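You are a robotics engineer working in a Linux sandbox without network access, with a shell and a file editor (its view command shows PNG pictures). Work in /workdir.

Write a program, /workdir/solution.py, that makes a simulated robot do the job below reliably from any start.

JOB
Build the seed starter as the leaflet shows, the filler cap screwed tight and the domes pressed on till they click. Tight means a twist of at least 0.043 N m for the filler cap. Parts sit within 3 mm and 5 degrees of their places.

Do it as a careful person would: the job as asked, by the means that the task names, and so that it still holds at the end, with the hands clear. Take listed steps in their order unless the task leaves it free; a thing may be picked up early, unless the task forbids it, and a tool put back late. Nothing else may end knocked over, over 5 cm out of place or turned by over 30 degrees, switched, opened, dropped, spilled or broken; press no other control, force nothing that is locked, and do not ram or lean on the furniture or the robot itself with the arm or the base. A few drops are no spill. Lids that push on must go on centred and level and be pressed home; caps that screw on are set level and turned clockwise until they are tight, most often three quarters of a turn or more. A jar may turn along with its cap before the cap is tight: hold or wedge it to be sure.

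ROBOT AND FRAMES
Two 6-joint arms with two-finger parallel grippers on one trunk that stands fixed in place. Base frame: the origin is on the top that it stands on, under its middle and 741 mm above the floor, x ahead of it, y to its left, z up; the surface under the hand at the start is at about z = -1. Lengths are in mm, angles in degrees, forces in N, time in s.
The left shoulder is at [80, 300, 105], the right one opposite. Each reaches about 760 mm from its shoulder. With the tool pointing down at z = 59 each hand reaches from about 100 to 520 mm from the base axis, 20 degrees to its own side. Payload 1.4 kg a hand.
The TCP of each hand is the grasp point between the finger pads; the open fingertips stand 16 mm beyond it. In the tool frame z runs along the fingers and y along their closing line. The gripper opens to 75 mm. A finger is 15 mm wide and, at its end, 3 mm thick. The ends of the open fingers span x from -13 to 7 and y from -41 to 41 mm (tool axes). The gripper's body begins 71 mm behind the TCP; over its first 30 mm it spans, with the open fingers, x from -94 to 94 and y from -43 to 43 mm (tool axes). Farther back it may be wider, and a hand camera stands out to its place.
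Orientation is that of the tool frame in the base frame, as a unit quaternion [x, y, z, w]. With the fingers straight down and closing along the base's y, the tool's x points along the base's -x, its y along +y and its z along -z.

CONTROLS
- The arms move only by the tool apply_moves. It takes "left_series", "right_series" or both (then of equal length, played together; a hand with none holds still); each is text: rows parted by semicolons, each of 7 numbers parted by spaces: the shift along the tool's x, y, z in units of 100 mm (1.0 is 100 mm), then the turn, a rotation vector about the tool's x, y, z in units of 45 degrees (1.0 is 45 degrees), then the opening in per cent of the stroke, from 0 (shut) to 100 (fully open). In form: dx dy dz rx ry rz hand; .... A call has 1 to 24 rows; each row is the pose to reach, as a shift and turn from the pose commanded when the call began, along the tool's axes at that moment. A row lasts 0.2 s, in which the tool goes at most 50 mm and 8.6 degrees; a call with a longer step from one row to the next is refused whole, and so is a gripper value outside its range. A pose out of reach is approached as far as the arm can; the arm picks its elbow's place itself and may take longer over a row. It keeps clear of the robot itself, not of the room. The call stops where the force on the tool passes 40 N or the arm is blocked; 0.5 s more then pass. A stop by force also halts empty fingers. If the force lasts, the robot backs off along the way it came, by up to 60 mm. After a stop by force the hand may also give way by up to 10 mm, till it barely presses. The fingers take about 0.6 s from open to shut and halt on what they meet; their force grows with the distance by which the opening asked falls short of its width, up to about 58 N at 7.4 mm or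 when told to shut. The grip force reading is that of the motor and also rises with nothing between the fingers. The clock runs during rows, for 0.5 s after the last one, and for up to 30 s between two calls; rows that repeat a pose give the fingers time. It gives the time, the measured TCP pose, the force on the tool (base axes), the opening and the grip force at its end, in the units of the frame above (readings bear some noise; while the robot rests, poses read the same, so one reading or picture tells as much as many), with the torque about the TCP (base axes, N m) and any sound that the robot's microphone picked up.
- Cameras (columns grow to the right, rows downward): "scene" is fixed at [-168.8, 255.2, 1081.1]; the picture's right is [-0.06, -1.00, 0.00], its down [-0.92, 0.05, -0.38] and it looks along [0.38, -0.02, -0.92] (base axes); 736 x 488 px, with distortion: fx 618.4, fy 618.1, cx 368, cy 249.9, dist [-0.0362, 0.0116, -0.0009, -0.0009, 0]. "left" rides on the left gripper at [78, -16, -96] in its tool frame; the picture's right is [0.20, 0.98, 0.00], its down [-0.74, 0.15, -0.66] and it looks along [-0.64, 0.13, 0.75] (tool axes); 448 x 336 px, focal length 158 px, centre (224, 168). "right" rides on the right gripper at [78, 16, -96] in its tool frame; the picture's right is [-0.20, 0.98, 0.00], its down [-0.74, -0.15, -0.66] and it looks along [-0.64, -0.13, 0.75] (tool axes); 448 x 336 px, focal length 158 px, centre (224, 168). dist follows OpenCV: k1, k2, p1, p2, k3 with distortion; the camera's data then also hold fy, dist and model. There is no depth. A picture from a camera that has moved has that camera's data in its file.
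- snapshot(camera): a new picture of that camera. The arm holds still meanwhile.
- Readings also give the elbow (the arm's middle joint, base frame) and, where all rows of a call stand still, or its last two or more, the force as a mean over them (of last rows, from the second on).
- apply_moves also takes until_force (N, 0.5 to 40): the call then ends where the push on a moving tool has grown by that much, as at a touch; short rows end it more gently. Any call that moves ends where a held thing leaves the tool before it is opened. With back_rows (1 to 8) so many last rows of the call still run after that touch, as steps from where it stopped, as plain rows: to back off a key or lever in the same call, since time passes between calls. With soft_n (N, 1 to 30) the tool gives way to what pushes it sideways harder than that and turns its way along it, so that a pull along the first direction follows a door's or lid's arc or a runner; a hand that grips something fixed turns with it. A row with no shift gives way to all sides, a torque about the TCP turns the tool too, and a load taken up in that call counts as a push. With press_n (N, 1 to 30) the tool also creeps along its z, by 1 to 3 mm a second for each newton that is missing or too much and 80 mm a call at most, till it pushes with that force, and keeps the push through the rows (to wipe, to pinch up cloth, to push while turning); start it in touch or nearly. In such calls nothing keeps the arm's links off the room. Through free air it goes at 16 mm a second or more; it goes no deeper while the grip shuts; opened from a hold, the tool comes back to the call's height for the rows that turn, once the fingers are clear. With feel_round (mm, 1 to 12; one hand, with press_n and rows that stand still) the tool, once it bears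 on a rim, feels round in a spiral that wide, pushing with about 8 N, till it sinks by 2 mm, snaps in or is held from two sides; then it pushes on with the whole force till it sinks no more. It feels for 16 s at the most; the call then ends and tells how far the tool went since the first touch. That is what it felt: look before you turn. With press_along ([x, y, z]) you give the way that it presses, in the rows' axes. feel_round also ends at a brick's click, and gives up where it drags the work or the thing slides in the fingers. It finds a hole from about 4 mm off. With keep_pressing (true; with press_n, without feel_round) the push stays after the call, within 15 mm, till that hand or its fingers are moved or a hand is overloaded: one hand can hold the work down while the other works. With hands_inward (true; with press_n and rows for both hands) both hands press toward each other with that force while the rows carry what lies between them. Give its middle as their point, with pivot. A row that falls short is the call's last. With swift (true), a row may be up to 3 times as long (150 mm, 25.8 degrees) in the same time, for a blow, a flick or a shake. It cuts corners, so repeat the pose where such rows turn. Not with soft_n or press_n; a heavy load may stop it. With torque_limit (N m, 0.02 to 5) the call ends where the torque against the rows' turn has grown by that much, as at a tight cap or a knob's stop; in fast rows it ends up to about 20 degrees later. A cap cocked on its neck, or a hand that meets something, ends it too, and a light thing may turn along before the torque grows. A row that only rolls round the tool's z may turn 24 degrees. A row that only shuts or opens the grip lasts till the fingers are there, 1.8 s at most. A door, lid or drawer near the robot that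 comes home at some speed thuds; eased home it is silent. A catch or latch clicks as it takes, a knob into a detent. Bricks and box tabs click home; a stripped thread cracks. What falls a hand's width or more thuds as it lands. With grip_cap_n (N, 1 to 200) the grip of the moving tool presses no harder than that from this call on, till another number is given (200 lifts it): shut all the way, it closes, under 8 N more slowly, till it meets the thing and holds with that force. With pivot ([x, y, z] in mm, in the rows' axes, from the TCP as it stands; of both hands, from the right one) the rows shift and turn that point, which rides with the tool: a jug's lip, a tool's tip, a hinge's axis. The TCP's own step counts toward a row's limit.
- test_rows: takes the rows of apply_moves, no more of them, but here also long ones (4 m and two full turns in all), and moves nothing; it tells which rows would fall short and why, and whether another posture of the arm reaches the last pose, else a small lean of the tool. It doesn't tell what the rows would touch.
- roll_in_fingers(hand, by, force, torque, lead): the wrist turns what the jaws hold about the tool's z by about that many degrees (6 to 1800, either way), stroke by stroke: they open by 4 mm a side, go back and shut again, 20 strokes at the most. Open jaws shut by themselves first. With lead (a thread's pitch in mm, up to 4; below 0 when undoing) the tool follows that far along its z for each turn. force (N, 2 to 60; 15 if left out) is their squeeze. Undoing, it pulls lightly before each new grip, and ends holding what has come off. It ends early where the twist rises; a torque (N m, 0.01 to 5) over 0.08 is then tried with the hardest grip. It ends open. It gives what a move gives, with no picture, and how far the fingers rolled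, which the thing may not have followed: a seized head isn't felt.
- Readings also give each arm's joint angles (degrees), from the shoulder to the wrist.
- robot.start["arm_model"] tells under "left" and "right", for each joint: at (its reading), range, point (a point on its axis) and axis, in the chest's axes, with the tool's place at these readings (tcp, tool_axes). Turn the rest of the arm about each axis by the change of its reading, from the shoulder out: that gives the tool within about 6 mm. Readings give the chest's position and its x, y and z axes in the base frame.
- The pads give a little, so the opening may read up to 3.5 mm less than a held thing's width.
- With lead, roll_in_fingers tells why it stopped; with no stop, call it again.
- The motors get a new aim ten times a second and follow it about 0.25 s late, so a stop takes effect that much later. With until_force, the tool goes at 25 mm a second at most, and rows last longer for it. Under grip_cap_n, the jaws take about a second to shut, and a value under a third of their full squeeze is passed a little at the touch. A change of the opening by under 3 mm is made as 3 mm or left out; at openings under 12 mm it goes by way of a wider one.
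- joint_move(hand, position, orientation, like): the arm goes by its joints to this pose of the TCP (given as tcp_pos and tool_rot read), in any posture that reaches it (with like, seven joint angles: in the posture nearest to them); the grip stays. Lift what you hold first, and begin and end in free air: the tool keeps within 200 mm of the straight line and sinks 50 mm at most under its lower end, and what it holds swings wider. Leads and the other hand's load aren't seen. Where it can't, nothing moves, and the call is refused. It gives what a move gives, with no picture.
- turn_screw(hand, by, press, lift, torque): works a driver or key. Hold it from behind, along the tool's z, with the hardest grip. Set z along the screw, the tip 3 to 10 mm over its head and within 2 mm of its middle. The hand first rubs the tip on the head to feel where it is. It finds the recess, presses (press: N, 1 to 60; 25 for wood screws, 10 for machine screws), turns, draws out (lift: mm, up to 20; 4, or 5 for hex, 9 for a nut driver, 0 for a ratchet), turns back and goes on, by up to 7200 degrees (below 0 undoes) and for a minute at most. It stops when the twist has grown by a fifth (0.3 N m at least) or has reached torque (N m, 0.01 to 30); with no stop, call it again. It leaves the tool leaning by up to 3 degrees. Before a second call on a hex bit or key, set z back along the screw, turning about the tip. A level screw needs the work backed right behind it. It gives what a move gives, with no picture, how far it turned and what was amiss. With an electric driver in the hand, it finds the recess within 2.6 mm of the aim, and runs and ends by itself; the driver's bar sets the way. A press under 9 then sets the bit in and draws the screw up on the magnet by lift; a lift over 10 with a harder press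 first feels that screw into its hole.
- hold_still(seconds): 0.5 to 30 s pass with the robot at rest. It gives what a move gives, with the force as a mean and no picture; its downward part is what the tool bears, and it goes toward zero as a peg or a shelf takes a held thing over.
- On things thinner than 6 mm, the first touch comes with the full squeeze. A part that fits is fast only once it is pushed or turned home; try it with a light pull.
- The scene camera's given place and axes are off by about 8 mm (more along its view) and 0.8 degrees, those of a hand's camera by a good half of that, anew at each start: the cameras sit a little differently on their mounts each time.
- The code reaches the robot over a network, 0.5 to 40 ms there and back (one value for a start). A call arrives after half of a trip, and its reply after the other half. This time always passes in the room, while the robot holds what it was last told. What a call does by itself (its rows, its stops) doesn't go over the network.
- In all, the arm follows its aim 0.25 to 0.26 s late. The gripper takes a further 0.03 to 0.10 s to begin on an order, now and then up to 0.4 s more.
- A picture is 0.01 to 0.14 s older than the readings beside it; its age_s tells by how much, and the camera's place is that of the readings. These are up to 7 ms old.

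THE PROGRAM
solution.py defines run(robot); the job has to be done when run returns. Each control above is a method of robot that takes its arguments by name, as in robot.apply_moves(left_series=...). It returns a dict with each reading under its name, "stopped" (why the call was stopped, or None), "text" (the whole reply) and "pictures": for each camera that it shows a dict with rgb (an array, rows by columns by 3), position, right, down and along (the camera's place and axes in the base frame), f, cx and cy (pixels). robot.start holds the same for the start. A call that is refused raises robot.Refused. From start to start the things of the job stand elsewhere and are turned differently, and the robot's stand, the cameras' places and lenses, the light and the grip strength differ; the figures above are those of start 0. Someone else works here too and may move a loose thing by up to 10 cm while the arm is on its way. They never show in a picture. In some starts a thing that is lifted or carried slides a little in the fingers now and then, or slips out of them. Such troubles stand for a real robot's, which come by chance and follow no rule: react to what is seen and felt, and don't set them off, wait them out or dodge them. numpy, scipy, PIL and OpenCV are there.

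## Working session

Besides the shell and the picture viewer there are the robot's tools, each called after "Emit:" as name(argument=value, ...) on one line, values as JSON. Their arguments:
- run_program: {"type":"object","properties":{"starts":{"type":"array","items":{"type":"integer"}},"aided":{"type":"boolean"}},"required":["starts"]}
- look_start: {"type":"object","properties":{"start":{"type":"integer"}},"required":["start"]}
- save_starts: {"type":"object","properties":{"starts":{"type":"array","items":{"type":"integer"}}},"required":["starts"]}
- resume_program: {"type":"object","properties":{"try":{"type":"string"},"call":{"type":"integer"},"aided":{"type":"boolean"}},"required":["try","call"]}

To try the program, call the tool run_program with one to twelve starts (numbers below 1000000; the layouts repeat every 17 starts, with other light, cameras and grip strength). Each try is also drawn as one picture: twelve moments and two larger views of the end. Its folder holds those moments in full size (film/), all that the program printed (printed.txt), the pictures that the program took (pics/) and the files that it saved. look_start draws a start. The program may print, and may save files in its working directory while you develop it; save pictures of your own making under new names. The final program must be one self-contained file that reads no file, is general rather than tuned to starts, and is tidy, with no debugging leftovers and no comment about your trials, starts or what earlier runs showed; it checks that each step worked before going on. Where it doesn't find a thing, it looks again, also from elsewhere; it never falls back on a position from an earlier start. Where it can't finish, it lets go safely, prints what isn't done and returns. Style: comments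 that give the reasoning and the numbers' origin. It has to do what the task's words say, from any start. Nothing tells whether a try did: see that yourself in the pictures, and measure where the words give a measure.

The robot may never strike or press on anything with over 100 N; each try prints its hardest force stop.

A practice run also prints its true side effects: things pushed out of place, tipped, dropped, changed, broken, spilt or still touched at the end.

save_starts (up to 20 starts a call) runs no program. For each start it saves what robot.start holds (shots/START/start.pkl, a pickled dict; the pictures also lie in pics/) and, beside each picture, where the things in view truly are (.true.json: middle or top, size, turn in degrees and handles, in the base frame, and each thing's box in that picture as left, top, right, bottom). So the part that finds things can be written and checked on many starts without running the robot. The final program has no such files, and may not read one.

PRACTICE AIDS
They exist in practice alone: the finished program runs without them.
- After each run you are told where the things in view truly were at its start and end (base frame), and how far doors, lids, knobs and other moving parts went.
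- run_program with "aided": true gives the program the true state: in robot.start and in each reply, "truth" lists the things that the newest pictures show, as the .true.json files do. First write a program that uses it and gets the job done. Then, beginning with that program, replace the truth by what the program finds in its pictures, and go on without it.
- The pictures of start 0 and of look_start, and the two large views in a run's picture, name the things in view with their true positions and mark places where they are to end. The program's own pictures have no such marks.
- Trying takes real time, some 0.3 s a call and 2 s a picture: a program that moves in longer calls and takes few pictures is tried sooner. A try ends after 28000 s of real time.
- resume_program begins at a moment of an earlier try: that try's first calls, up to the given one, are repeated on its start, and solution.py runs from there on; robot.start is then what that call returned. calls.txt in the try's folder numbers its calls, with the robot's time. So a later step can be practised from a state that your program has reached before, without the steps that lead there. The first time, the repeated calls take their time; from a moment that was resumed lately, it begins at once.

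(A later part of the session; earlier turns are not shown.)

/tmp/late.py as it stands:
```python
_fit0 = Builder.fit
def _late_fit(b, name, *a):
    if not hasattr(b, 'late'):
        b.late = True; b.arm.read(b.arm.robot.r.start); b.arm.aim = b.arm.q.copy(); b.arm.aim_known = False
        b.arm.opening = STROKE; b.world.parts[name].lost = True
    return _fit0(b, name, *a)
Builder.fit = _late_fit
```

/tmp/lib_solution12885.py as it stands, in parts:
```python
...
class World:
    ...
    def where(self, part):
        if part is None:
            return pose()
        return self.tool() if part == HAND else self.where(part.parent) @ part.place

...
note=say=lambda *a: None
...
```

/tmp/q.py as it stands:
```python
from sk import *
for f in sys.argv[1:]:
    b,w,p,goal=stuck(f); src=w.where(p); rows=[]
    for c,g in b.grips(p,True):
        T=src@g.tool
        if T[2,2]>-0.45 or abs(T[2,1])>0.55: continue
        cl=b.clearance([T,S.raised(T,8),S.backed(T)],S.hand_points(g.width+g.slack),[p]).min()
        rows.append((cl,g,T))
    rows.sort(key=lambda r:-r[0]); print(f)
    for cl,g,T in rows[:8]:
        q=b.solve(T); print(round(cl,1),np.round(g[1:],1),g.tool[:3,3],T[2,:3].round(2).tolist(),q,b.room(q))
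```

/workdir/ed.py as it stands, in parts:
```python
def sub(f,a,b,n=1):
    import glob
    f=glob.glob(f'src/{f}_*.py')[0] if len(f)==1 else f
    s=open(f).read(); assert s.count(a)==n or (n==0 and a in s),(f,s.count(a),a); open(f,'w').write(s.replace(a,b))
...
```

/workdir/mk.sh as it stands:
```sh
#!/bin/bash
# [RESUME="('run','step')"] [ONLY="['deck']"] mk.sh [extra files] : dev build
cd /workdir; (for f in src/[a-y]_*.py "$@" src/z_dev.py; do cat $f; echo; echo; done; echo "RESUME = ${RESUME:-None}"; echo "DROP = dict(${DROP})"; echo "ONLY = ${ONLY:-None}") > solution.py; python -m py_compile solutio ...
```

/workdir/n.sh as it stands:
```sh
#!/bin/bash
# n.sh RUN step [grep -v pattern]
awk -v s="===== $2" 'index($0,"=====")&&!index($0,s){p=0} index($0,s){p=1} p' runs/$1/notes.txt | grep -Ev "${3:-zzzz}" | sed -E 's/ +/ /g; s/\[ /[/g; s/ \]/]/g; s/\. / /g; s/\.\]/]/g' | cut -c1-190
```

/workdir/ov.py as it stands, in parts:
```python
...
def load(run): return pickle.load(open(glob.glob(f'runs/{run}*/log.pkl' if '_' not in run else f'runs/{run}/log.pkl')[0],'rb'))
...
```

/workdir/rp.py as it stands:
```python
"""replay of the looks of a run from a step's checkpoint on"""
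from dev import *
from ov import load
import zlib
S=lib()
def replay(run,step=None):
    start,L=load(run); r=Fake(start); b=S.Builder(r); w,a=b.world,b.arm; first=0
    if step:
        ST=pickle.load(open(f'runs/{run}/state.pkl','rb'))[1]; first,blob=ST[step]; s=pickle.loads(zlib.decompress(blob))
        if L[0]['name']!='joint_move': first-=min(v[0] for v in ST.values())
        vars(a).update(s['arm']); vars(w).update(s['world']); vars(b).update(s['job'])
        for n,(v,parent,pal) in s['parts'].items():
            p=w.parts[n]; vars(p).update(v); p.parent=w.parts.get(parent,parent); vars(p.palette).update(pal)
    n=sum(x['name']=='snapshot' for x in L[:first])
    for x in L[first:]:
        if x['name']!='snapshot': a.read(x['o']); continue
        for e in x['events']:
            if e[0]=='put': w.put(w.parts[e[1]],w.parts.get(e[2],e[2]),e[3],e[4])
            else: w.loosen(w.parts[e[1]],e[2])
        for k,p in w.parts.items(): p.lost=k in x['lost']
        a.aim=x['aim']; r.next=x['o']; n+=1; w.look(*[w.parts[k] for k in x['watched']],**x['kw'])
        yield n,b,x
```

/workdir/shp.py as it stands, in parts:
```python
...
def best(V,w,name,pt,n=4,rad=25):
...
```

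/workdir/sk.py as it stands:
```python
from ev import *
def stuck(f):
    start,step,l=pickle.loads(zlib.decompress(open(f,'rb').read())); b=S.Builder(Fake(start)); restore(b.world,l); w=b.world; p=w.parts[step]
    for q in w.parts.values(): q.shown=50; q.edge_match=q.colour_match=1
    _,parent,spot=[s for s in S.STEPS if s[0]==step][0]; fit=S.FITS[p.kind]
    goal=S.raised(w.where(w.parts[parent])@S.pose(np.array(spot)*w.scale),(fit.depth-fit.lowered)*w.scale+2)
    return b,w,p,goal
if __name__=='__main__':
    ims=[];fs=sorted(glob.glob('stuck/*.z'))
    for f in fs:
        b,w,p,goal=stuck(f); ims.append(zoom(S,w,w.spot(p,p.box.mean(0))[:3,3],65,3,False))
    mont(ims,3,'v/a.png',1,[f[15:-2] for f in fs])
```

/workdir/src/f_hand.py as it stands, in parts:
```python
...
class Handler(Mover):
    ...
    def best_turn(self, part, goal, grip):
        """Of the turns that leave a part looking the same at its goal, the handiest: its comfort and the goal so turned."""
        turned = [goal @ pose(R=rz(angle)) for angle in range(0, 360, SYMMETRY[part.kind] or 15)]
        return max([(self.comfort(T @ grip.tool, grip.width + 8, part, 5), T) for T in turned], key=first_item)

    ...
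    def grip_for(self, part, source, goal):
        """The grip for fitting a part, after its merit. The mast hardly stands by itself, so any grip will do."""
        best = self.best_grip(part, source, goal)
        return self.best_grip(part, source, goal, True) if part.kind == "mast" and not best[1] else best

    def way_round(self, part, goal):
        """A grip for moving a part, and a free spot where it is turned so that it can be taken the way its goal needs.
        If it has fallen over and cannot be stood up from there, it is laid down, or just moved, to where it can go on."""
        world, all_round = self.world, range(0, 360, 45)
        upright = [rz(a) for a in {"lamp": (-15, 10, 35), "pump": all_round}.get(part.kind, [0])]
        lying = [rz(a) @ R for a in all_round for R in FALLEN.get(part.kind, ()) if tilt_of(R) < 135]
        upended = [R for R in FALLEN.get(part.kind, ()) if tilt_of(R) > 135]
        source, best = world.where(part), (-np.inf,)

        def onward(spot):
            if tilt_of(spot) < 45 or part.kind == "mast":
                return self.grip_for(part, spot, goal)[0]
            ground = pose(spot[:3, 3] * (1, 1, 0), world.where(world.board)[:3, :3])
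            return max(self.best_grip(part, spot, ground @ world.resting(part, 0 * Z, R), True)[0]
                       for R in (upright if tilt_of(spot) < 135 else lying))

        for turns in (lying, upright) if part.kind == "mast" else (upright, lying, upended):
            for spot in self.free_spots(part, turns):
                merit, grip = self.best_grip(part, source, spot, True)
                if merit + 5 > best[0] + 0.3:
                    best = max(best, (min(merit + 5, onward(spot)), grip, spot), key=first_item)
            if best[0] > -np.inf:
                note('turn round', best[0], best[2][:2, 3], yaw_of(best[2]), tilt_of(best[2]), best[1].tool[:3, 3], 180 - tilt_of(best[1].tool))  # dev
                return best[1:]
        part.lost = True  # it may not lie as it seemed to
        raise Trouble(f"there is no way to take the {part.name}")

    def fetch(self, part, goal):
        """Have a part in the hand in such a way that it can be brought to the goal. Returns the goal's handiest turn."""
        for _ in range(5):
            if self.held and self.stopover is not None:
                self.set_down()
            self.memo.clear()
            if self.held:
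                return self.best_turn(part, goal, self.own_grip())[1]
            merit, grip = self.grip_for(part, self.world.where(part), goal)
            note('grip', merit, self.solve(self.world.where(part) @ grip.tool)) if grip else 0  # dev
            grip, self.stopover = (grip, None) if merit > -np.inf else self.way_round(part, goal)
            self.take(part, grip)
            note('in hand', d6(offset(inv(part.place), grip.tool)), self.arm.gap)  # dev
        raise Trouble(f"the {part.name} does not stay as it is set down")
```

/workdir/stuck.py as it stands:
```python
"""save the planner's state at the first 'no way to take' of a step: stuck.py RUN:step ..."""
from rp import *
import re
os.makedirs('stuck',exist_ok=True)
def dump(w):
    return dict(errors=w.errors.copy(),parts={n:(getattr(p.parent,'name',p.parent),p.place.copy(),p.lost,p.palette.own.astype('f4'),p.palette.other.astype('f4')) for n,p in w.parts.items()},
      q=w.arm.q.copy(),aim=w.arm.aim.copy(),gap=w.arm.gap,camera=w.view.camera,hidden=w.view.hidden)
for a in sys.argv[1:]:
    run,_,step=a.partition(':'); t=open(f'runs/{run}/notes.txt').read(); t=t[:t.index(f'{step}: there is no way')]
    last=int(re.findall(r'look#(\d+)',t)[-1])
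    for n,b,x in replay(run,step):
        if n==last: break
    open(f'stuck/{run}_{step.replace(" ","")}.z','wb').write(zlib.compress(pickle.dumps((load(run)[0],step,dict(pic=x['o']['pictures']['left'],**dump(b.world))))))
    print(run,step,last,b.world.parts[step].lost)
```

Emit:
resume_program(try="040_start39", call=132, aided=true)

```text
start 39: the program ran to its end; ended at 425 s after 44 calls; force stops 0; side effects: ss basket2 is still touched; picture: runs/041_start39/film.png
truly, at the start (base frame, mm): mini pump middle [147.0, 551.0, 38.0], turned -85.0 degrees; pod deck middle [173.0, 371.0, 23.0], turned -85.0 degrees; yellow pod basket middle [177.0, 194.0, 36.0], turned -85.0 degrees; peat pellet middle [267.0, 202.0, 35.0], turned -85.0 degrees; purple pod basket middle [182.0, 131.0, 36.0], turned -85.0 degrees; peat pellet middle [273.0, 139.0, 35.0], turned -85.0 degrees; orange pod basket middle [188.0, 69.0, 36.0], turned -85.0 degrees; peat pellet middle [278.0, 76.0, 35.0], turned -85.0 degrees; lamp head middle [234.0, 648.0, 21.0], turned -175.0 degrees; pod dome middle [358.0, 209.0, 22.0], turned -85.0 degrees; pod dome middle [363.0, 147.0, 22.0], turned -85.0 degrees; pod dome middle [368.0, 84.0, 22.0], turned -85.0 degrees; planter tank middle [321.0, 384.0, 43.0], turned -85.0 degrees; seed starter leaflet middle [521.0, 427.0, 132.0], turned -85.0 degrees; potting board middle [257.0, 378.0, 23.0], turned -85.0 degrees; linen napkin middle [322.0, -139.0, 16.0], its own corners [[342.0, -123.0, 0.0], [367.0, -219.0, 2.0], [388.0, -212.0, 20.0], [324.0, -6.0, 0.0]], 28% lying open
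truly, at the end (base frame, mm): mini pump middle [147.0, 551.0, 38.0], turned -85.0 degrees; pod deck middle [309.0, 382.0, 88.0], turned -85.0 degrees; yellow pod basket middle [302.0, 466.0, 72.0], turned 50.0 degrees; peat pellet middle [267.0, 203.0, 36.0], turned -91.0 degrees; purple pod basket middle [307.0, 408.0, 72.0], turned 39.0 degrees; peat pellet middle [273.0, 139.0, 36.0], turned -83.0 degrees; orange pod basket middle [115.0, 640.0, 38.0], turned 1.0 degrees; peat pellet middle [278.0, 76.0, 35.0], turned -85.0 degrees; lamp mast middle [337.0, 567.0, 103.0], turned -85.0 degrees; lamp head middle [234.0, 648.0, 21.0], turned -175.0 degrees; filler cap middle [232.0, 558.0, 15.0], turned -85.0 degrees; pod dome middle [359.0, 211.0, 22.0], turned -84.0 degrees; pod dome middle [366.0, 144.0, 22.0], turned -84.0 degrees; pod dome middle [368.0, 84.0, 22.0], turned -85.0 degrees; linen napkin middle [322.0, -139.0, 16.0], its own corners [[342.0, -123.0, 0.0], [367.0, -219.0, 2.0], [388.0, -212.0, 20.0], [324.0, -6.0, 0.0]], 28% lying open; guest tray leaflet middle [571.0, -147.0, 132.0], turned -85.0 degrees
orange basket: the pose is out of reach
orange basket: the pose is out of reach
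orange basket: the pose is out of reach
orange basket: the pose is out of reach
orange basket: the pose is out of reach
orange basket: the pose is out of reach
orange basket: the pose is out of reach
orange basket: the pose is out of reach
the pose is out of reach
Not fitted: orange basket, pellet 1, pellet 2, pellet 3, dome 1, dome 2, dome 3, mast, lamp
44 calls 9 pics 400 s cpu 246
```

```bash
cd /workdir && ./n.sh 041_start39 'orange basket' 'guess|at deck' | cut -c1-170 | head -40; python - <<'E'
import pickle
s,L=pickle.load(open('/workdir/runs/041_start39/log.pkl','rb'))
for i,x in enumerate(L[20:32],21): print(i,x['name'],x['o'].get('left_tcp_pos'),x['o'].get('left_joint angles'),x['o'].get('left_force'))
print(s['arm_model']['left']['range'])
E
```

```text
[0] ===== orange basket call 116
[3] look#1 0.78 pellet 1:62/0.26/0.82
[3] sighted 0 board [317.1 174.5 26.4] 179 179 True
[5] look#2 0.86 tank:34/0.95/0.20 pellet 1:45/0.28/0.75
[5] sighted 1 board [316.8 174.5 26.4] 179 179 True
[5] turn round 37.08 [121.8 607.5] 95.55 179.98 [-0.7 1.2 9.3] 170.00
[7] realign board 0.84 1.11 1.09 [-1.4 0.6 -0.1 -0.2 -0.1 0.1]
[7] look#3 0.83 pellet 1:55/0.26/0.85 | err [3.2 0 -0.8] true 327 173 34 tilt 180 yaw -99
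[7] at orange basket 111.29 0.82 0.94
[9] look#4 0.81 pellet 1:56/0.26/0.85 | err [3.1 -0 -0.8] true 327 173 34 tilt 180 yaw -99
[9] at orange basket 117.51 0.79 0.97
[9] settle True 0 [0.2 -0.1 -0.4 -0.2 -0.1 -0.3] -> [0.2 -0.1 -0.4 -0.2 -0.1 -0.3]
[10] settle True 0 [1 -0.7 1 -0.1 -0.1 -0] -> [1 -0.7 1 -0.1 -0.1 -0]
[13] look#5 0.84 orange basket:95/0.81/0.85 pellet 1:54/0.24/0.82 | err [3.8 -0.4 -2.6] true 328 173 85 tilt 180 yaw -99
[13] in hand [1.2 -2 1 0.1 0.3 -0.4] 31.60
[16] realign orange basket 0.78 0.00 1.13 [-0.2 0.5 -5.8 -0.9 0.2 -1.6]
[16] look#6 0.84 orange basket:94/0.77/0.96 | err [-2.1 -1.9 1.1] true 137 612 47 tilt 179 yaw 6
[20] turn round 40.23 [106.5 588.6] 50.50 72.01 [5.9 3.4 13] 122.00
[23] look#7 0.86 | err [-1.9 -0.8 -0.7] true 137 607 34 tilt 180 yaw 5
[23] at orange basket 100.55 0.78 0.99
[25] look#8 0.88 | err [-1.9 -0.6 -0.8] true 137 607 34 tilt 180 yaw 5
[25] at orange basket 106.83 0.80 0.98
[25] settle True 0 [0.8 -0 -1.9 -0 -0.1 -0] -> [0.8 -0 -1.9 -0 -0.1 -0]
[29] settle False 3 [-0.6 -0.2 -3.1 -0.1 0.1 -0.3] -> [-0.6 -0.5 -3 -0.3 -0 -0.4]
[32] look#9 0.86 orange basket:66/0.77/0.92 | err [-1.3 -0.5 -1.4] true 137 610 84 tilt 179 yaw 5
[32] in hand [-0.2 -0.3 -2.8 0.5 0.7 -1] 30.40
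[32] orange basket: the pose is out of reach
[33] ===== orange basket call 149
[33] orange basket: the pose is out of reach
[34] further the pose is out of reach
[35] further the pose is out of reach
[36] further the pose is out of reach
[36] ===== orange basket call 152
[36] orange basket: the pose is out of reach
[37] ===== orange basket call 153
[37] orange basket: the pose is out of reach
[38] further the pose is out of reach
[38] further the pose is out of reach
[38] further the pose is out of reach
[38] ===== orange basket call 154
21 apply_moves [80.3, 617.5, 78.6] [-112.5, 39.3, 0.0, 91.8, 84.8, 42.8, 37.8] [1.4, -0.3, 1.6]
22 apply_moves [80.7, 617.4, 75.8] [-112.5, 39.9, 0.0, 91.8, 84.8, 42.6, 37.9] [0.6, -0.7, 2.3]
23 snapshot None None None
24 apply_moves [99.2, 618.0, 67.9] [-109.7, 38.8, 0.0, 95.1, 79.6, 40.9, 40.4] [-4.2, 4.8, -1.5]
25 snapshot None None None
26 apply_moves [117.2, 615.7, 58.5] [-107.2, 37.8, 0.0, 99.4, 74.0, 39.2, 43.6] [-4.3, 3.0, 0.5]
27 apply_moves [117.1, 615.5, 57.6] [-107.2, 37.6, 0.0, 99.5, 73.7, 39.4, 43.8] [-2.6, 4.0, 0.8]
28 apply_moves [117.1, 615.3, 57.3] [-107.2, 37.6, 0.0, 99.5, 73.7, 39.5, 43.8] [-1.8, 3.6, 0.5]
29 apply_moves [117.1, 615.3, 57.2] [-107.2, 37.6, 0.0, 99.5, 73.7, 39.5, 43.8] [-1.8, 1.8, 1.8]
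30 apply_moves [117.0, 615.2, 56.7] [-107.1, 37.6, 0.0, 99.5, 73.6, 39.8, 43.8] [-2.6, 1.6, 1.7]
31 apply_moves [119.3, 617.3, 108.0] [-106.7, 32.0, 0.0, 95.4, 82.2, 39.4, 44.3] [-1.4, -0.1, -3.5]
32 snapshot None None None
[[-148.0, 173.0], [-88.0, 118.0], [0.0, 0.0], [2.0, 175.0], [-88.0, 88.0], [2.0, 178.0], [-118.0, 118.0]]
```

```bash
cd /workdir && cat > /tmp/e.py <<'E'
from ed import *
sub('f','''                return best[1:]
''','''                _, grip, spot = best
                return grip, self.best_turn(part, spot, grip)[1]
''')
sub('f','''        """Of the turns that leave a part looking the same at its goal, the handiest: its comfort and the goal so turned."""
''','''        """Of the turns that leave a part looking the same at its goal, the handiest: its
        comfort and the goal so turned. If none is handy, the goal stays as it is."""
''')
sub('f','''            grip, self.stopover = (grip, None) if merit > -np.inf else self.way_round(part, goal)
''','''            if grip:
                self.stopover, goal = None, self.best_turn(part, goal, grip)[1]
            else:
                grip, self.stopover = self.way_round(part, goal)
''')
sub('f','''            merit, grip = self.grip_for(part, self.world.where(part), goal)
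            note('grip', merit, self''','''            grip = self.grip_for(part, self.world.where(part), goal)[1]
            note('grip', self''')
E
PYTHONPATH=. python /tmp/e.py && sed -n '/def best_grip/,/def free_spots/p;/def fetch/,$p' src/f_hand.py; RESUME="('040_start39','orange basket')" ONLY="['orange basket']" ./mk.sh /tmp/late.py
```

```text
    def best_grip(self, part, source, goal, spare=False):
        """The grip that best takes a part from the source to the goal (None if none does), after its merit."""
        if (part, spare) not in self.memo:
            self.memo[part, spare] = sorted(self.grips(part, spare), key=first_item)
        best = -np.inf, None
        rise = HIGH_LIFT if part.kind == "mast" else 15  # the mast has no room to lean until it is out of its holder
        for cost, grip in self.memo[part, spare]:
            if 2 * MOST_COMFORT - cost < best[0]:
                break
            merit = self.comfort(source @ grip.tool, grip.width + grip.slack, part, rise, 4 * (grip.slack < 10)) - cost
            if merit + MOST_COMFORT > best[0]:
                best = max(best, (merit + self.best_turn(part, goal, grip)[0], grip), key=first_item)
        return best

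    def free_spots(self, part, turns):
    def fetch(self, part, goal):
        """Have a part in the hand in such a way that it can be brought to the goal. Returns the goal's handiest turn."""
        for _ in range(5):
            if self.held and self.stopover is not None:
                self.set_down()
            self.memo.clear()
            if self.held:
                return self.best_turn(part, goal, self.own_grip())[1]
            grip = self.grip_for(part, self.world.where(part), goal)[1]
            note('grip', self.solve(self.world.where(part) @ grip.tool)) if grip else 0  # dev
            if grip:
                self.stopover, goal = None, self.best_turn(part, goal, grip)[1]
            else:
                grip, self.stopover = self.way_round(part, goal)
            self.take(part, grip)
            note('in hand', d6(offset(inv(part.place), grip.tool)), self.arm.gap)  # dev
        raise Trouble(f"the {part.name} does not stay as it is set down")
```

Emit:
resume_program(try="040_start39", call=132, aided=true)

```text
start 39: the program ran to its end; ended at 489 s after 81 calls; force stops 0; side effects: none; picture: runs/042_start39/film.png
truly, at the start (base frame, mm): mini pump middle [147.0, 551.0, 38.0], turned -85.0 degrees; pod deck middle [173.0, 371.0, 23.0], turned -85.0 degrees; yellow pod basket middle [177.0, 194.0, 36.0], turned -85.0 degrees; peat pellet middle [267.0, 202.0, 35.0], turned -85.0 degrees; purple pod basket middle [182.0, 131.0, 36.0], turned -85.0 degrees; peat pellet middle [273.0, 139.0, 35.0], turned -85.0 degrees; orange pod basket middle [188.0, 69.0, 36.0], turned -85.0 degrees; peat pellet middle [278.0, 76.0, 35.0], turned -85.0 degrees; lamp head middle [234.0, 648.0, 21.0], turned -175.0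 degrees; pod dome middle [358.0, 209.0, 22.0], turned -85.0 degrees; pod dome middle [363.0, 147.0, 22.0], turned -85.0 degrees; pod dome middle [368.0, 84.0, 22.0], turned -85.0 degrees; planter tank middle [321.0, 384.0, 43.0], turned -85.0 degrees; seed starter leaflet middle [521.0, 427.0, 132.0], turned -85.0 degrees; potting board middle [257.0, 378.0, 23.0], turned -85.0 degrees; linen napkin middle [322.0, -139.0, 16.0], its own corners [[342.0, -123.0, 0.0], [367.0, -219.0, 2.0], [388.0, -212.0, 20.0], [324.0, -6.0, 0.0]], 28% lying open
truly, at the end (base frame, mm): pod deck middle [309.0, 382.0, 88.0], turned -85.0 degrees; yellow pod basket middle [302.0, 466.0, 72.0], turned 50.0 degrees; peat pellet middle [267.0, 202.0, 36.0], turned -91.0 degrees; purple pod basket middle [306.0, 408.0, 72.0], turned 39.0 degrees; peat pellet middle [273.0, 139.0, 36.0], turned -83.0 degrees; orange pod basket middle [313.0, 349.0, 72.0], turned -138.0 degrees; peat pellet middle [278.0, 76.0, 35.0], turned -85.0 degrees; lamp mast middle [337.0, 567.0, 103.0], turned -85.0 degrees; lamp head middle [234.0, 648.0, 21.0], turned -175.0 degrees; filler cap middle [232.0, 558.0, 15.0], turned -85.0 degrees; pod dome middle [359.0, 211.0, 22.0], turned -84.0 degrees; pod dome middle [366.0, 145.0, 22.0], turned -84.0 degrees; pod dome middle [368.0, 84.0, 22.0], turned -85.0 degrees; linen napkin middle [322.0, -139.0, 16.0], its own corners [[342.0, -123.0, 0.0], [367.0, -219.0, 2.0], [388.0, -212.0, 20.0], [324.0, -6.0, 0.0]], 28% lying open; guest tray leaflet middle [571.0, -147.0, 132.0], turned -85.0 degrees; planter tank middle [321.0, 384.0, 43.0], turned -85.0 degrees
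The seed starter is built.
81 calls 21 pics 533 s cpu 256
```

```bash
cd /workdir && cp -r src src_v42 && ONLY="['pump','deck','cap','basket','pellet','dome','mast','lamp']" DROP="cap='any',lamp='any',**{'yellow basket':'any','pellet 3':'any','dome 3':'any'}" ./mk.sh && tail -3 solution.py
```

```text
RESUME = None
DROP = dict(cap='any',lamp='any',**{'yellow basket':'any','pellet 3':'any','dome 3':'any'})
ONLY = ['pump','deck','cap','basket','pellet','dome','mast','lamp']
```

Emit:
run_program(starts=[40,42,45,48], aided=true)

```text
start 40: the program ran to its end; ended at 1731 s after 768 calls; force stops 0; side effects: none; picture: runs/043_start40/film.png
truly, at the start (base frame, mm): mini pump middle [207.0, 524.0, 32.0], turned -91.0 degrees; pod deck middle [215.0, 346.0, 17.0], turned -91.0 degrees; yellow pod basket middle [201.0, 173.0, 30.0], turned -91.0 degrees; peat pellet middle [290.0, 172.0, 29.0], turned -91.0 degrees; purple pod basket middle [200.0, 111.0, 30.0], turned -91.0 degrees; peat pellet middle [289.0, 110.0, 29.0], turned -91.0 degrees; orange pod basket middle [199.0, 50.0, 30.0], turned -91.0 degrees; peat pellet middle [288.0, 48.0, 29.0], turned -91.0 degrees; lamp mast middle [394.0, 521.0, 96.0], turned -91.0 degrees; lamp head middle [302.0, 610.0, 15.0], turned 179.0 degrees; filler cap middle [291.0, 523.0, 9.0], turned -91.0 degrees; pod dome middle [379.0, 170.0, 17.0], turned -91.0 degrees; pod dome middle [378.0, 108.0, 17.0], turned -91.0 degrees; pod dome middle [377.0, 47.0, 17.0], turned -91.0 degrees; planter tank middle [360.0, 344.0, 37.0], turned -91.0 degrees; potting board middle [298.0, 345.0, 18.0], turned -91.0 degrees
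truly, at the end (base frame, mm): pod deck middle [349.0, 343.0, 81.0], turned -91.0 degrees; yellow pod basket middle [349.0, 425.0, 65.0], turned 141.0 degrees; peat pellet middle [349.0, 424.0, 70.0], turned -30.0 degrees; purple pod basket middle [349.0, 367.0, 65.0], turned 34.0 degrees; peat pellet middle [347.0, 368.0, 70.0], turned -46.0 degrees; orange pod basket middle [349.0, 309.0, 65.0], turned 28.0 degrees; peat pellet middle [369.0, 71.0, 14.0], turned 87.0 degrees; lamp mast middle [412.0, 343.0, 124.0], turned -91.0 degrees; lamp head middle [181.0, 589.0, 6.0], turned -107.0 degrees; filler cap middle [347.0, 254.0, 92.0], turned 48.0 degrees; pod dome middle [349.0, 425.0, 100.0], turned -1.0 degrees; pod dome middle [349.0, 367.0, 100.0], turned 75.0 degrees; pod dome middle [349.0, 309.0, 100.0], turned -49.0 degrees; guest tray leaflet middle [558.0, -209.0, 126.0], turned -91.0 degrees; linen napkin middle [311.0, -177.0, 10.0], its own corners [[332.0, -163.0, -6.0], [348.0, -261.0, -3.0], [368.0, -255.0, 15.0], [325.0, -44.0, -6.0]], 28% lying open; planter tank middle [360.0, 344.0, 37.0], turned -91.0 degrees
[108] dropping cap 0.53
cap: let fall for practice
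[229] dropping yellow basket 0.34
yellow basket: let fall for practice
[386] dropping pellet 3 0.28
pellet 3: let fall for practice
pellet 3: there is no way to take the pellet 3
pellet 3: there is no way to take the pellet 3
pellet 3: there is no way to take the pellet 3
pellet 3: there is no way to take the pellet 3
pellet 3: there is no way to take the pellet 3
pellet 3: there is no way to take the pellet 3
pellet 3: there is no way to take the pellet 3
[541] dropping dome 3 0.37
dome 3: let fall for practice
[636] dropping lamp 0.45
lamp: let fall for practice
lamp: the lamp is not where it was
lamp: the fingers have closed to 0 mm, not 27 mm
lamp: the lamp is not where it was
lamp: the fingers have closed to 0 mm, not 27 mm
lamp: the fingers have closed to 1 mm, not 27 mm
lamp: the fingers have closed to 0 mm, not 27 mm
lamp: the fingers have closed to 0 mm, not 27 mm
The seed starter is built.
768 calls 226 pics 2494 s cpu 326

start 42: the program ran to its end; ended at 1623 s after 712 calls; force stops 0; side effects: none; picture: runs/043_start42/film.png
truly, at the start (base frame, mm): mini pump middle [210.0, 519.0, 35.0], turned -94.0 degrees; pod deck middle [207.0, 332.0, 19.0], turned -94.0 degrees; yellow pod basket middle [181.0, 152.0, 32.0], turned -94.0 degrees; peat pellet middle [274.0, 144.0, 32.0], turned -94.0 degrees; purple pod basket middle [176.0, 87.0, 32.0], turned -94.0 degrees; peat pellet middle [269.0, 80.0, 32.0], turned -94.0 degrees; orange pod basket middle [171.0, 22.0, 32.0], turned -94.0 degrees; peat pellet middle [264.0, 15.0, 32.0], turned -94.0 degrees; lamp mast middle [405.0, 503.0, 102.0], turned -94.0 degrees; lamp head middle [315.0, 602.0, 17.0], turned 176.0 degrees; filler cap middle [298.0, 512.0, 11.0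], turned -94.0 degrees; pod dome middle [367.0, 137.0, 19.0], turned -94.0 degrees; pod dome middle [362.0, 73.0, 19.0], turned -94.0 degrees; pod dome middle [357.0, 8.0, 19.0], turned -94.0 degrees; planter tank middle [358.0, 320.0, 40.0], turned -94.0 degrees; guest tray leaflet middle [520.0, -245.0, 127.0], turned -94.0 degrees
truly, at the end (base frame, mm): pod deck middle [346.0, 321.0, 86.0], turned -95.0 degrees; yellow pod basket middle [263.0, 199.0, 23.0], turned -120.0 degrees; peat pellet middle [274.0, 144.0, 32.0], turned -94.0 degrees; purple pod basket middle [348.0, 345.0, 70.0], turned -19.0 degrees; peat pellet middle [348.0, 346.0, 75.0], turned -26.0 degrees; orange pod basket middle [344.0, 286.0, 70.0], turned -3.0 degrees; peat pellet middle [342.0, 286.0, 75.0], turned -90.0 degrees; lamp mast middle [411.0, 315.0, 131.0], turned -95.0 degrees; lamp head middle [371.0, 318.0, 218.0], turned -95.0 degrees; filler cap middle [339.0, 228.0, 97.0], turned -63.0 degrees; pod dome middle [367.0, 137.0, 19.0], turned -94.0 degrees; pod dome middle [348.0, 345.0, 106.0], turned -14.0 degrees; pod dome middle [344.0, 286.0, 106.0], turned 25.0 degrees; guest tray leaflet middle [520.0, -245.0, 127.0], turned -94.0 degrees; linen napkin middle [273.0, -196.0, 11.0], its own corners [[296.0, -184.0, -5.0], [305.0, -282.0, -3.0], [326.0, -278.0, 15.0], [296.0, -65.0, -5.0]], 28% lying open; planter tank middle [358.0, 320.0, 40.0], turned -95.0 degrees
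[134] dropping cap 0.10
cap: let fall for practice
[235] dropping yellow basket 0.41
yellow basket: let fall for practice
yellow basket: there is no way to take the yellow basket
yellow basket: there is no way to take the yellow basket
yellow basket: there is no way to take the yellow basket
yellow basket: there is no way to take the yellow basket
yellow basket: there is no way to take the yellow basket
yellow basket: there is no way to take the yellow basket
yellow basket: there is no way to take the yellow basket
[394] dropping pellet 3 0.20
pellet 3: let fall for practice
[493] dropping dome 3 0.55
dome 3: let fall for practice
[661] dropping lamp 0.78
lamp: let fall for practice
The seed starter is built.
712 calls 202 pics 2910 s cpu 682

start 45: the program ran to its end; ended at 1948 s after 796 calls; force stops 0; side effects: none; picture: runs/043_start45/film.png
truly, at the start (base frame, mm): mini pump middle [166.0, 590.0, 35.0], turned -84.0 degrees; pod deck middle [198.0, 406.0, 19.0], turned -84.0 degrees; yellow pod basket middle [206.0, 225.0, 32.0], turned -84.0 degrees; peat pellet middle [298.0, 235.0, 32.0], turned -84.0 degrees; peat pellet middle [305.0, 171.0, 32.0], turned -84.0 degrees; orange pod basket middle [220.0, 97.0, 32.0], turned -84.0 degrees; lamp mast middle [361.0, 611.0, 101.0], turned -84.0 degrees; lamp head middle [254.0, 691.0, 17.0], turned -174.0 degrees; filler cap middle [254.0, 599.0, 11.0], turned -84.0 degrees; pod dome middle [391.0, 245.0, 19.0], turned -84.0 degrees; pod dome middle [397.0, 181.0, 19.0], turned -84.0 degrees; pod dome middle [404.0, 116.0, 19.0], turned -84.0 degrees; planter tank middle [348.0, 422.0, 40.0], turned -84.0 degrees; potting board middle [284.0, 415.0, 20.0], turned -84.0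 degrees; linen napkin middle [360.0, -101.0, 11.0], its own corners [[380.0, -84.0, -5.0], [407.0, -179.0, -2.0], [427.0, -172.0, 16.0], [359.0, 33.0, -5.0]], 28% lying open; seed starter leaflet middle [542.0, 523.0, 127.0], turned -86.0 degrees
truly, at the end (base frame, mm): pod deck middle [332.0, 393.0, 91.0], turned -93.0 degrees; yellow pod basket middle [335.0, 478.0, 79.0], turned -137.0 degrees; peat pellet middle [333.0, 478.0, 84.0], turned -34.0 degrees; purple pod basket middle [333.0, 419.0, 76.0], turned 25.0 degrees; peat pellet middle [333.0, 419.0, 82.0], turned -48.0 degrees; orange pod basket middle [329.0, 358.0, 74.0], turned 26.0 degrees; lamp mast middle [402.0, 428.0, 131.0], turned -84.0 degrees; lamp head middle [167.0, 559.0, 17.0], turned 105.0 degrees; pod dome middle [336.0, 477.0, 115.0], turned 74.0 degrees; pod dome middle [334.0, 417.0, 112.0], turned 57.0 degrees; linen napkin middle [360.0, -101.0, 11.0], its own corners [[380.0, -84.0, -5.0], [407.0, -179.0, -2.0], [427.0, -172.0, 16.0], [359.0, 33.0, -5.0]], 28% lying open; guest tray leaflet middle [610.0, -103.0, 127.0], turned -84.0 degrees; planter tank middle [349.0, 422.0, 40.0], turned -84.0 degrees; potting board middle [284.0, 415.0, 20.0], turned -84.0 degrees; seed starter leaflet middle [543.0, 523.0, 127.0], turned -86.0 degrees; blue shorts middle [150.0, 1000.0, 21.0], its own corners (two of the hem, then the upper outer ends) [[71.0, 1019.0, -4.0], [246.0, 1046.0, -4.0], [140.0, 994.0, 16.0], [127.0, 1022.0, 23.0]], the middle of its top edge [75.0, 1032.0, 19.0], 21% lying open
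[83] dropping cap 0.40
cap: let fall for practice
[198] dropping yellow basket 0.49
yellow basket: let fall for practice
[369] dropping pellet 3 0.14
pellet 3: let fall for practice
[503] dropping dome 3 0.65
dome 3: let fall for practice
dome 3: there is no way to take the dome 3
dome 3: there is no way to take the dome 3
dome 3: there is no way to take the dome 3
dome 3: there is no way to take the dome 3
dome 3: there is no way to take the dome 3
dome 3: there is no way to take the dome 3
dome 3: there is no way to take the dome 3
[662] dropping lamp 0.53
lamp: let fall for practice
lamp: the fingers have closed to 0 mm, not 28 mm
lamp: the fingers have closed to 0 mm, not 28 mm
lamp: the fingers have closed to 0 mm, not 28 mm
lamp: the lamp is not where it was
lamp: the lamp is not where it was
lamp: the fingers have closed to 0 mm, not 28 mm
lamp: the lamp is not where it was
The seed starter is built.
796 calls 225 pics 3011 s cpu 599

start 48: the program ran to its end; ended at 1852 s after 693 calls; force stops 0; side effects: none; picture: runs/043_start48/film.png
truly, at the start (base frame, mm): mini pump middle [204.0, 528.0, 38.0], turned -94.0 degrees; pod deck middle [202.0, 342.0, 22.0], turned -94.0 degrees; yellow pod basket middle [176.0, 163.0, 35.0], turned -94.0 degrees; peat pellet middle [269.0, 155.0, 35.0], turned -94.0 degrees; peat pellet middle [264.0, 91.0, 35.0], turned -94.0 degrees; peat pellet middle [259.0, 27.0, 35.0], turned -94.0 degrees; lamp mast middle [399.0, 513.0, 104.0], turned -94.0 degrees; lamp head middle [309.0, 612.0, 20.0], turned 176.0 degrees; filler cap middle [292.0, 522.0, 14.0], turned -94.0 degrees; pod dome middle [361.0, 148.0, 22.0], turned -94.0 degrees; pod dome middle [356.0, 84.0, 22.0], turned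 -94.0 degrees; pod dome middle [351.0, 19.0, 22.0], turned -94.0 degrees; planter tank middle [353.0, 330.0, 43.0], turned -94.0 degrees; guest tray leaflet middle [518.0, -236.0, 130.0], turned -94.0 degrees; seed starter leaflet middle [554.0, 368.0, 130.0], turned -94.0 degrees; potting board middle [287.0, 336.0, 23.0], turned -94.0 degrees
truly, at the end (base frame, mm): pod deck middle [341.0, 332.0, 89.0], turned -95.0 degrees; yellow pod basket middle [349.0, 418.0, 72.0], turned 76.0 degrees; peat pellet middle [350.0, 417.0, 78.0], turned -33.0 degrees; purple pod basket middle [343.0, 358.0, 72.0], turned 27.0 degrees; peat pellet middle [344.0, 359.0, 78.0], turned -39.0 degrees; orange pod basket middle [337.0, 296.0, 72.0], turned 10.0 degrees; peat pellet middle [336.0, 296.0, 78.0], turned -84.0 degrees; lamp mast middle [405.0, 326.0, 134.0], turned -94.0 degrees; lamp head middle [366.0, 329.0, 220.0], turned -94.0 degrees; pod dome middle [349.0, 418.0, 109.0], turned 43.0 degrees; pod dome middle [343.0, 358.0, 109.0], turned 27.0 degrees; pod dome middle [433.0, 260.0, 21.0], turned -95.0 degrees; guest tray leaflet middle [518.0, -236.0, 130.0], turned -94.0 degrees; linen napkin middle [268.0, -186.0, 14.0], its own corners [[291.0, -173.0, -2.0], [300.0, -272.0, 1.0], [321.0, -268.0, 19.0], [291.0, -54.0, -2.0]], 28% lying open; planter tank middle [353.0, 331.0, 43.0], turned -94.0 degrees; potting board middle [288.0, 336.0, 23.0], turned -94.0 degrees
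[84] dropping cap 0.70
cap: let fall for practice
cap: the cap is not where it was
cap: the cap is not where it was
cap: the cap is not where it was
cap: the cap is not where it was
cap: the cap is not where it was
cap: the cap is not where it was
cap: the cap is not where it was
[212] dropping yellow basket 0.62
yellow basket: let fall for practice
[359] dropping pellet 3 0.77
pellet 3: let fall for practice
[486] dropping dome 3 0.75
dome 3: let fall for practice
dome 3: there is no way to take the dome 3
dome 3: there is no way to take the dome 3
dome 3: there is no way to take the dome 3
dome 3: there is no way to take the dome 3
dome 3: there is no way to take the dome 3
dome 3: there is no way to take the dome 3
dome 3: there is no way to take the dome 3
[653] dropping lamp 0.28
lamp: let fall for practice
The seed starter is built.
693 calls 214 pics 3833 s cpu 1747
```

```bash
cd /workdir && ./n.sh 043_start45 'dome 3' 'guess|settle' | cut -c1-170 | sed -n '9,32p'; grep -n "deck:" runs/043_start45/notes.txt | cut -c1-150 | head -8; grep -E "realign (deck|tank)" runs/043_start45/notes.txt | cut -c1-150 | head
```

```text
[503] dropping dome 3 0.65
[506] dome 3: let fall for practice
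[508] ===== dome 3 call 508
[510] look#139 0.87
[510] sighted 0 board [426.4 359.6 6.4] 0 11 True
[512] look#140 0.76
[512] sighted 1 board [411.1 356.3 14.5] 179 -168 True
[515] look#141 0.85
[515] sighted 2 board [410.9 356.3 14.5] 179 -168 True
[518] look#142 0.87 | err [0.6 -0.6 -1.3] true 426 361 19 tilt 180 yaw -113
[518] at orange basket 148.77 0.82 0.88
[521] look#143 0.86 | err [0.3 -0.7 -1.3] true 426 361 19 tilt 180 yaw -113
[521] at deck 243.32 0.96 0.84
[521] dome 3: there is no way to take the dome 3
[523] ===== dome 3 call 523
[525] look#144 0.85
[525] sighted 0 board [416 358.1 23.9] 90 -93 True
[527] look#145 0.85
[527] sighted 1 tank [411.3 356.5 14.8] 179 11 True
[530] look#146 0.79
[530] sighted 2 tank [411.2 356.5 14.8] 179 11 True
[532] look#147 0.86 | err [0.4 -0.6 -1.1] true 426 361 19 tilt 180 yaw -113
[532] at orange basket 148.02 0.80 0.83
[535] look#148 0.85 | err [0.5 -0.5 -1.1] true 426 361 19 tilt 180 yaw -113
2:[3] look#1 0.85 pump:96/0.87/0.27 deck:361/0.93/0.21 orange basket:100/0.85/0.18 lamp:161/0.84/0.17 dome 2:30/0.96/0.28 dome 3:33/0.96/0.29
41:[53] look#18 0.78 deck:460/0.78/0.80 | err [ 0.1  0.5 -0.4] true 198 407 43 tilt 0 yaw -84
43:[56] look#19 0.80 deck:459/0.78/0.83 | err [ 0.2 -0.7  0.1] true 338 425 107 tilt 1 yaw -84
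45:[58] look#20 0.83 deck:457/0.78/0.82 | err [-0.3 -0.5  0.1] true 341 423 95 tilt 0 yaw -84
47:[67] look#21 0.80 deck:457/0.72/0.83 | err [ 0.4 -0.4  0. ] true 337 421 101 tilt 2 yaw -84
49:[70] look#22 0.82 deck:458/0.80/0.83 | err [-0.1 -0.3  0. ] true 338 421 86 tilt 0 yaw -84
1255:[713] look#202 0.48 lamp:177/0.53/0.40 tank:72/0.18/0.94 deck:77/0.42/0.62 | err [57.1 16.5  3.1] true 167 558 27 tilt 5 yaw 106
1364:[751] look#211 0.44 lamp:265/0.41/0.45 deck:130/0.48/0.22 mast:37/0.18/0.50 yellow basket:38/0.67/0.27 purple basket:47/0.19/0.00 orange basket:2
[428] realign tank 0.46 0.74 0.73 [ 6.4 -0.1 -0.7 -0.   0.1 -0.8]
```

```bash
cd /workdir && ./n.sh 043_start40 'lamp' 'guess|settle|at tank|at deck' | cut -c1-150 | sed -n '17,45p'; echo; ./n.sh 043_start45 'lamp' 'guess|settle|at tank|at deck' | cut -c1-170 | sed -n '17,36p'; echo;  ./n.sh 043_start48 'cap' 'guess|settle|at tank|at deck' | cut -c1-150 | sed -n '9,26p'
```

```text
[636] in hand [-0.1 -0.2 0.5 0.5 0.1 -0.2] 26.30
[636] dropping lamp 0.45
[639] lamp: let fall for practice
[641] ===== lamp call 641
[643] look#188 0.85
[643] sighted 0 board [250 446.5 21.9] 9 -4 False
[645] look#189 0.88
[645] sighted 1 board [249.3 444.5 13.4] 0 -4 True
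[648] look#190 0.86 yellow basket:32/0.66/0.13
[648] sighted 2 board [249.5 445.3 13] 8 -4 False
[651] look#191 0.79 | err [56.9 -3.4 0.4] true 190 444 11 tilt 171 yaw -96
[653] look#192 0.84 tank:74/0.91/0.31 yellow basket:23/0.61/0.07 purple basket:29/0.78/0.13 orange basket:30/0.70/0.02 | err [56.6 -3.6 0.8] true 190 
[653] turn round 39.58 [236.2 547.4] -106.03 0.11 [-27.2 -27.7 23] 12.00
[655] look#193 0.76 | err [56.4 -3.7 0.7] true 190 444 11 tilt 171 yaw -96
[655] at lamp 201.62 0.59 0.52
[655] lamp: the lamp is not where it was
[657] ===== lamp call 657
[659] look#194 0.90
[659] sighted 0 board [248.9 443.4 13.3] 0 -4 True
[661] look#195 0.86 yellow basket:33/0.66/0.15
[661] sighted 1 board [250.1 444.7 11.8] 10 -4 False
[664] look#196 0.89
[664] sighted 2 board [250.3 443.8 10.9] 13 -4 False
[666] look#197 0.84 | err [55.2 -4.8 -0.9] true 190 444 11 tilt 171 yaw -96
[668] look#198 0.84 tank:73/0.90/0.33 yellow basket:24/0.62/0.09 purple basket:29/0.77/0.24 orange basket:29/0.65/0.02 | err [55.2 -4.5 -0.9] true 190
[668] turn round 38.75 [237.1 585] -106.05 0.09 [30 -27.7 23.3] 0.00
[670] look#199 0.80 | err [55.6 -4.6 -1.2] true 190 444 11 tilt 171 yaw -96
[670] at lamp 189.38 0.68 0.57
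[672] realign board 0.69 0.89 0.91 [-0.9 0.2 0.1 0.2 -0.1 -0]

[662] in hand [-0 1.6 -0.2 0.5 0.3 -0.3] 27.40
[662] dropping lamp 0.53
[664] EXTRA apply_moves {'heard': 'thud, thud'}
[665] lamp: let fall for practice
[667] ===== lamp call 667
[669] look#188 0.84
[671] look#189 0.84 yellow basket:41/0.72/0.25 purple basket:31/0.51/0.19
[673] look#190 0.89
[673] sighted 0 board [281.1 718.5 19.8] 6 -15 False
[675] look#191 0.84
[675] sighted 1 board [283.6 727.2 15.2] 5 -14 False
[677] look#192 0.84
[677] sighted 2 board [284 728.2 13.2] 6 -14 False
[679] look#193 0.87 | err [59.4 -8.6 -0.1] true 241 741 17 tilt 0 yaw 82
[681] look#194 0.85 | err [58.7 -8.3 -0.9] true 241 741 17 tilt 0 yaw 82
[681] grip [-64.4 46.7 63.7 58.4 58.3 -69.9]
[684] look#195 0.73 | err [59 -8.3 -0.8] true 241 741 17 tilt 0 yaw 82
[684] at lamp 348.68 0.70 0.51
[686] look#196 0.75 | err [59.1 -8.2 -1] true 241 741 17 tilt 0 yaw 82
[686] at lamp 314.17 0.72 0.51

[84] in hand [1.8 -0.4 -1 0.2 -0.3 -0] 33.00
[84] dropping cap 0.70
[87] cap: let fall for practice
[89] ===== cap call 89
[91] look#29 0.79
[93] look#30 0.81
[95] look#31 0.79
[97] look#32 0.79
[99] look#33 0.83
[99] sighted 0 board [212.7 801.2 8.3] 90 -114 True
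[101] look#34 0.00
[101] sighted 1 board [297.5 813.9 8.3] 90 -115 True
[103] look#35 0.86
[103] sighted 2 board [297.6 814.5 8.3] 90 -115 True
[105] look#36 0.85 | err [-41.5 515.9 -5.6] true 335 298 20 tilt 0 yaw -154
[108] look#37 0.77 | err [-41.5 516 -5.6] true 335 298 20 tilt 0 yaw -154
[108] turn round 38.70 [206.8 587.3] -94.26 0.03 [-9.4 0 19.8] 46.00
[111] look#38 0.16 cap:48/0.18/0.92 | err [-41.5 516 -5.5] true 335 298 20 tilt 0 yaw -154
```

```bash
cd /workdir && export OMP_NUM_THREADS=1 OPENBLAS_NUM_THREADS=1; ./mk.sh; (python stuck.py '043_start40:pellet 3' '043_start45:dome 3' & python stuck.py '043_start42:yellow basket' '043_start48:dome 3'; wait); sed -i "s/print(f)/L=S.inv(w.where(w.board))@src; print(f,S.carry(L,p.box.mean(0)*w.scale)\/w.scale,L[:3,2].round(2).tolist())/; s/rows\[:8\]/[r for r in rows[:300] if b.room(b.solve(r[2]))>2][:3]/" /tmp/q.py; PYTHONPATH=.:$PYTHONPATH python /tmp/q.py stuck/043*; ./n.sh 043_start40 'pellet 3' 'guess|settle|at tank|at deck' | cut -c1-150 | sed -n '11,20p'; ./n.sh 043_start42 'yellow basket' 'guess|settle|at tank|at deck' | cut -c1-150 | sed -n '11,20p'
```

```text
043_start42 yellow basket 63 False
043_start48 dome 3 160 False
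043_start40 pellet 3 118 False
043_start45 dome 3 143 False
stuck/043_start40_pellet3.z [290.   27.1  12.1] [-0.06, 1.0, 0.07]
-4.4 [24.3  4.  -5. ] [-13.5  -2.   10.4] [0.25, -0.5, -0.83] [  54.8   34.4   94.1   70.   118.  -120.6] 3.637534637514065
-4.6 [24.3  4.  -5. ] [-12.8   1.6   7.8] [-0.42, -0.5, -0.76] [ 28.6   4.5 135.2   2.   80.6  40.2] 40.190147419591085
-4.9 [24.3  4.   5. ] [-11.9   5.    7.8] [-0.47, -0.0, -0.88] [ 40.5  14.5 114.4  31.2 107.7  39.9] 52.37129294791591
stuck/043_start42_yellowbasket.z [130.3 -74.   19.8] [-0.52, -0.8, 0.31]
2.7 [49.1  4.   0. ] [-8.1  4.7 52.3] [-0.35, 0.48, -0.81] [ 47.6 -25.9 150.6  30.1 115.2 -11.7] 12.445196564353054
2.6 [49.1  4.   0. ] [-9.1  5.3 50.9] [-0.24, 0.48, -0.85] [ 47.9 -16.5 143.5  36.7 116.7  -7.5] 21.826125209442342
2.0 [49.1 14.   0. ] [-8.1  4.7 52.3] [-0.35, 0.48, -0.81] [ 47.6 -25.9 150.6  30.1 115.2 -11.7] 12.445196564353054
stuck/043_start45_dome3.z [70.4 84.1 14.8] [0.0, -0.0, -1.0]
-1.3 [47.9  4.   5. ] [1.4 5.  0.8] [-0.1, 0.0, -0.99] [ -5.2  23.9  97.1  58.9  84.7 -77.8] 32.20181144426765
-1.3 [47.9  4.   5. ] [ 1.4  5.  -6.1] [-0.1, 0.0, -0.99] [ -5.1  23.5  96.1  60.3  84.7 -77.8] 30.756159321081796
-1.4 [47.9  4.   5. ] [3.4 6.1 1.6] [-0.37, 0.0, -0.93] [ -12.9   25.2   95.1   64.9   69.1 -101.4] 12.759878676130455
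stuck/043_start48_dome3.z [64.9 98.7 15.8] [0.01, -0.31, -0.95]
-1.0 [47.9  4.  -5. ] [-7.2 -7.7 -2.2] [-0.49, 0.13, -0.86] [ 13.5  15.8 108.3  35.1 111.9  29.2] 52.53181784743972
-1.6 [47.9  4.   0. ] [-2.4 -9.  -2.2] [-0.49, 0.13, -0.86] [ 12.8  15.1 109.1  34.8 111.7  28.5] 52.85138635596905
-1.6 [47.9  4.   0. ] [-1.7 -6.3  9. ] [-0.6, 0.13, -0.79] [ 14.8  11.3 119.5  21.2 116.2  27.3] 49.94389327634052
[391] ===== pellet 3 call 391
[393] look#115 0.81 dome 3:34/0.22/0.52
[393] sighted 0 board [373.4 76.3 11.2] 85 91 True
[395] look#116 0.74 dome 3:44/0.25/0.57
[395] sighted 1 board [373.2 76.7 11.2] 85 92 True
[397] look#117 0.87 | err [-0.3 -0 -1.3] true 369 72 14 tilt 84 yaw 87
[397] at orange basket 153.77 0.85 0.95
[400] look#118 0.86 | err [-0 0 -1.3] true 369 72 14 tilt 84 yaw 87
[400] pellet 3: there is no way to take the pellet 3
[402] ===== pellet 3 call 402
[240] ===== yellow basket call 240
[242] look#60 0.78
[242] sighted 0 board [269.7 198.9 19.5] 72 -125 True
[244] look#61 0.81
[244] sighted 1 board [269.8 199.5 19.5] 71 -123 True
[246] look#62 0.80 | err [0.9 -0.2 -0.8] true 264 199 23 tilt 73 yaw -121
[249] look#63 0.73 | err [0.8 -0.4 -0.6] true 264 199 23 tilt 73 yaw -121
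[249] yellow basket: there is no way to take the yellow basket
[251] ===== yellow basket call 251
[253] look#64 0.78
```

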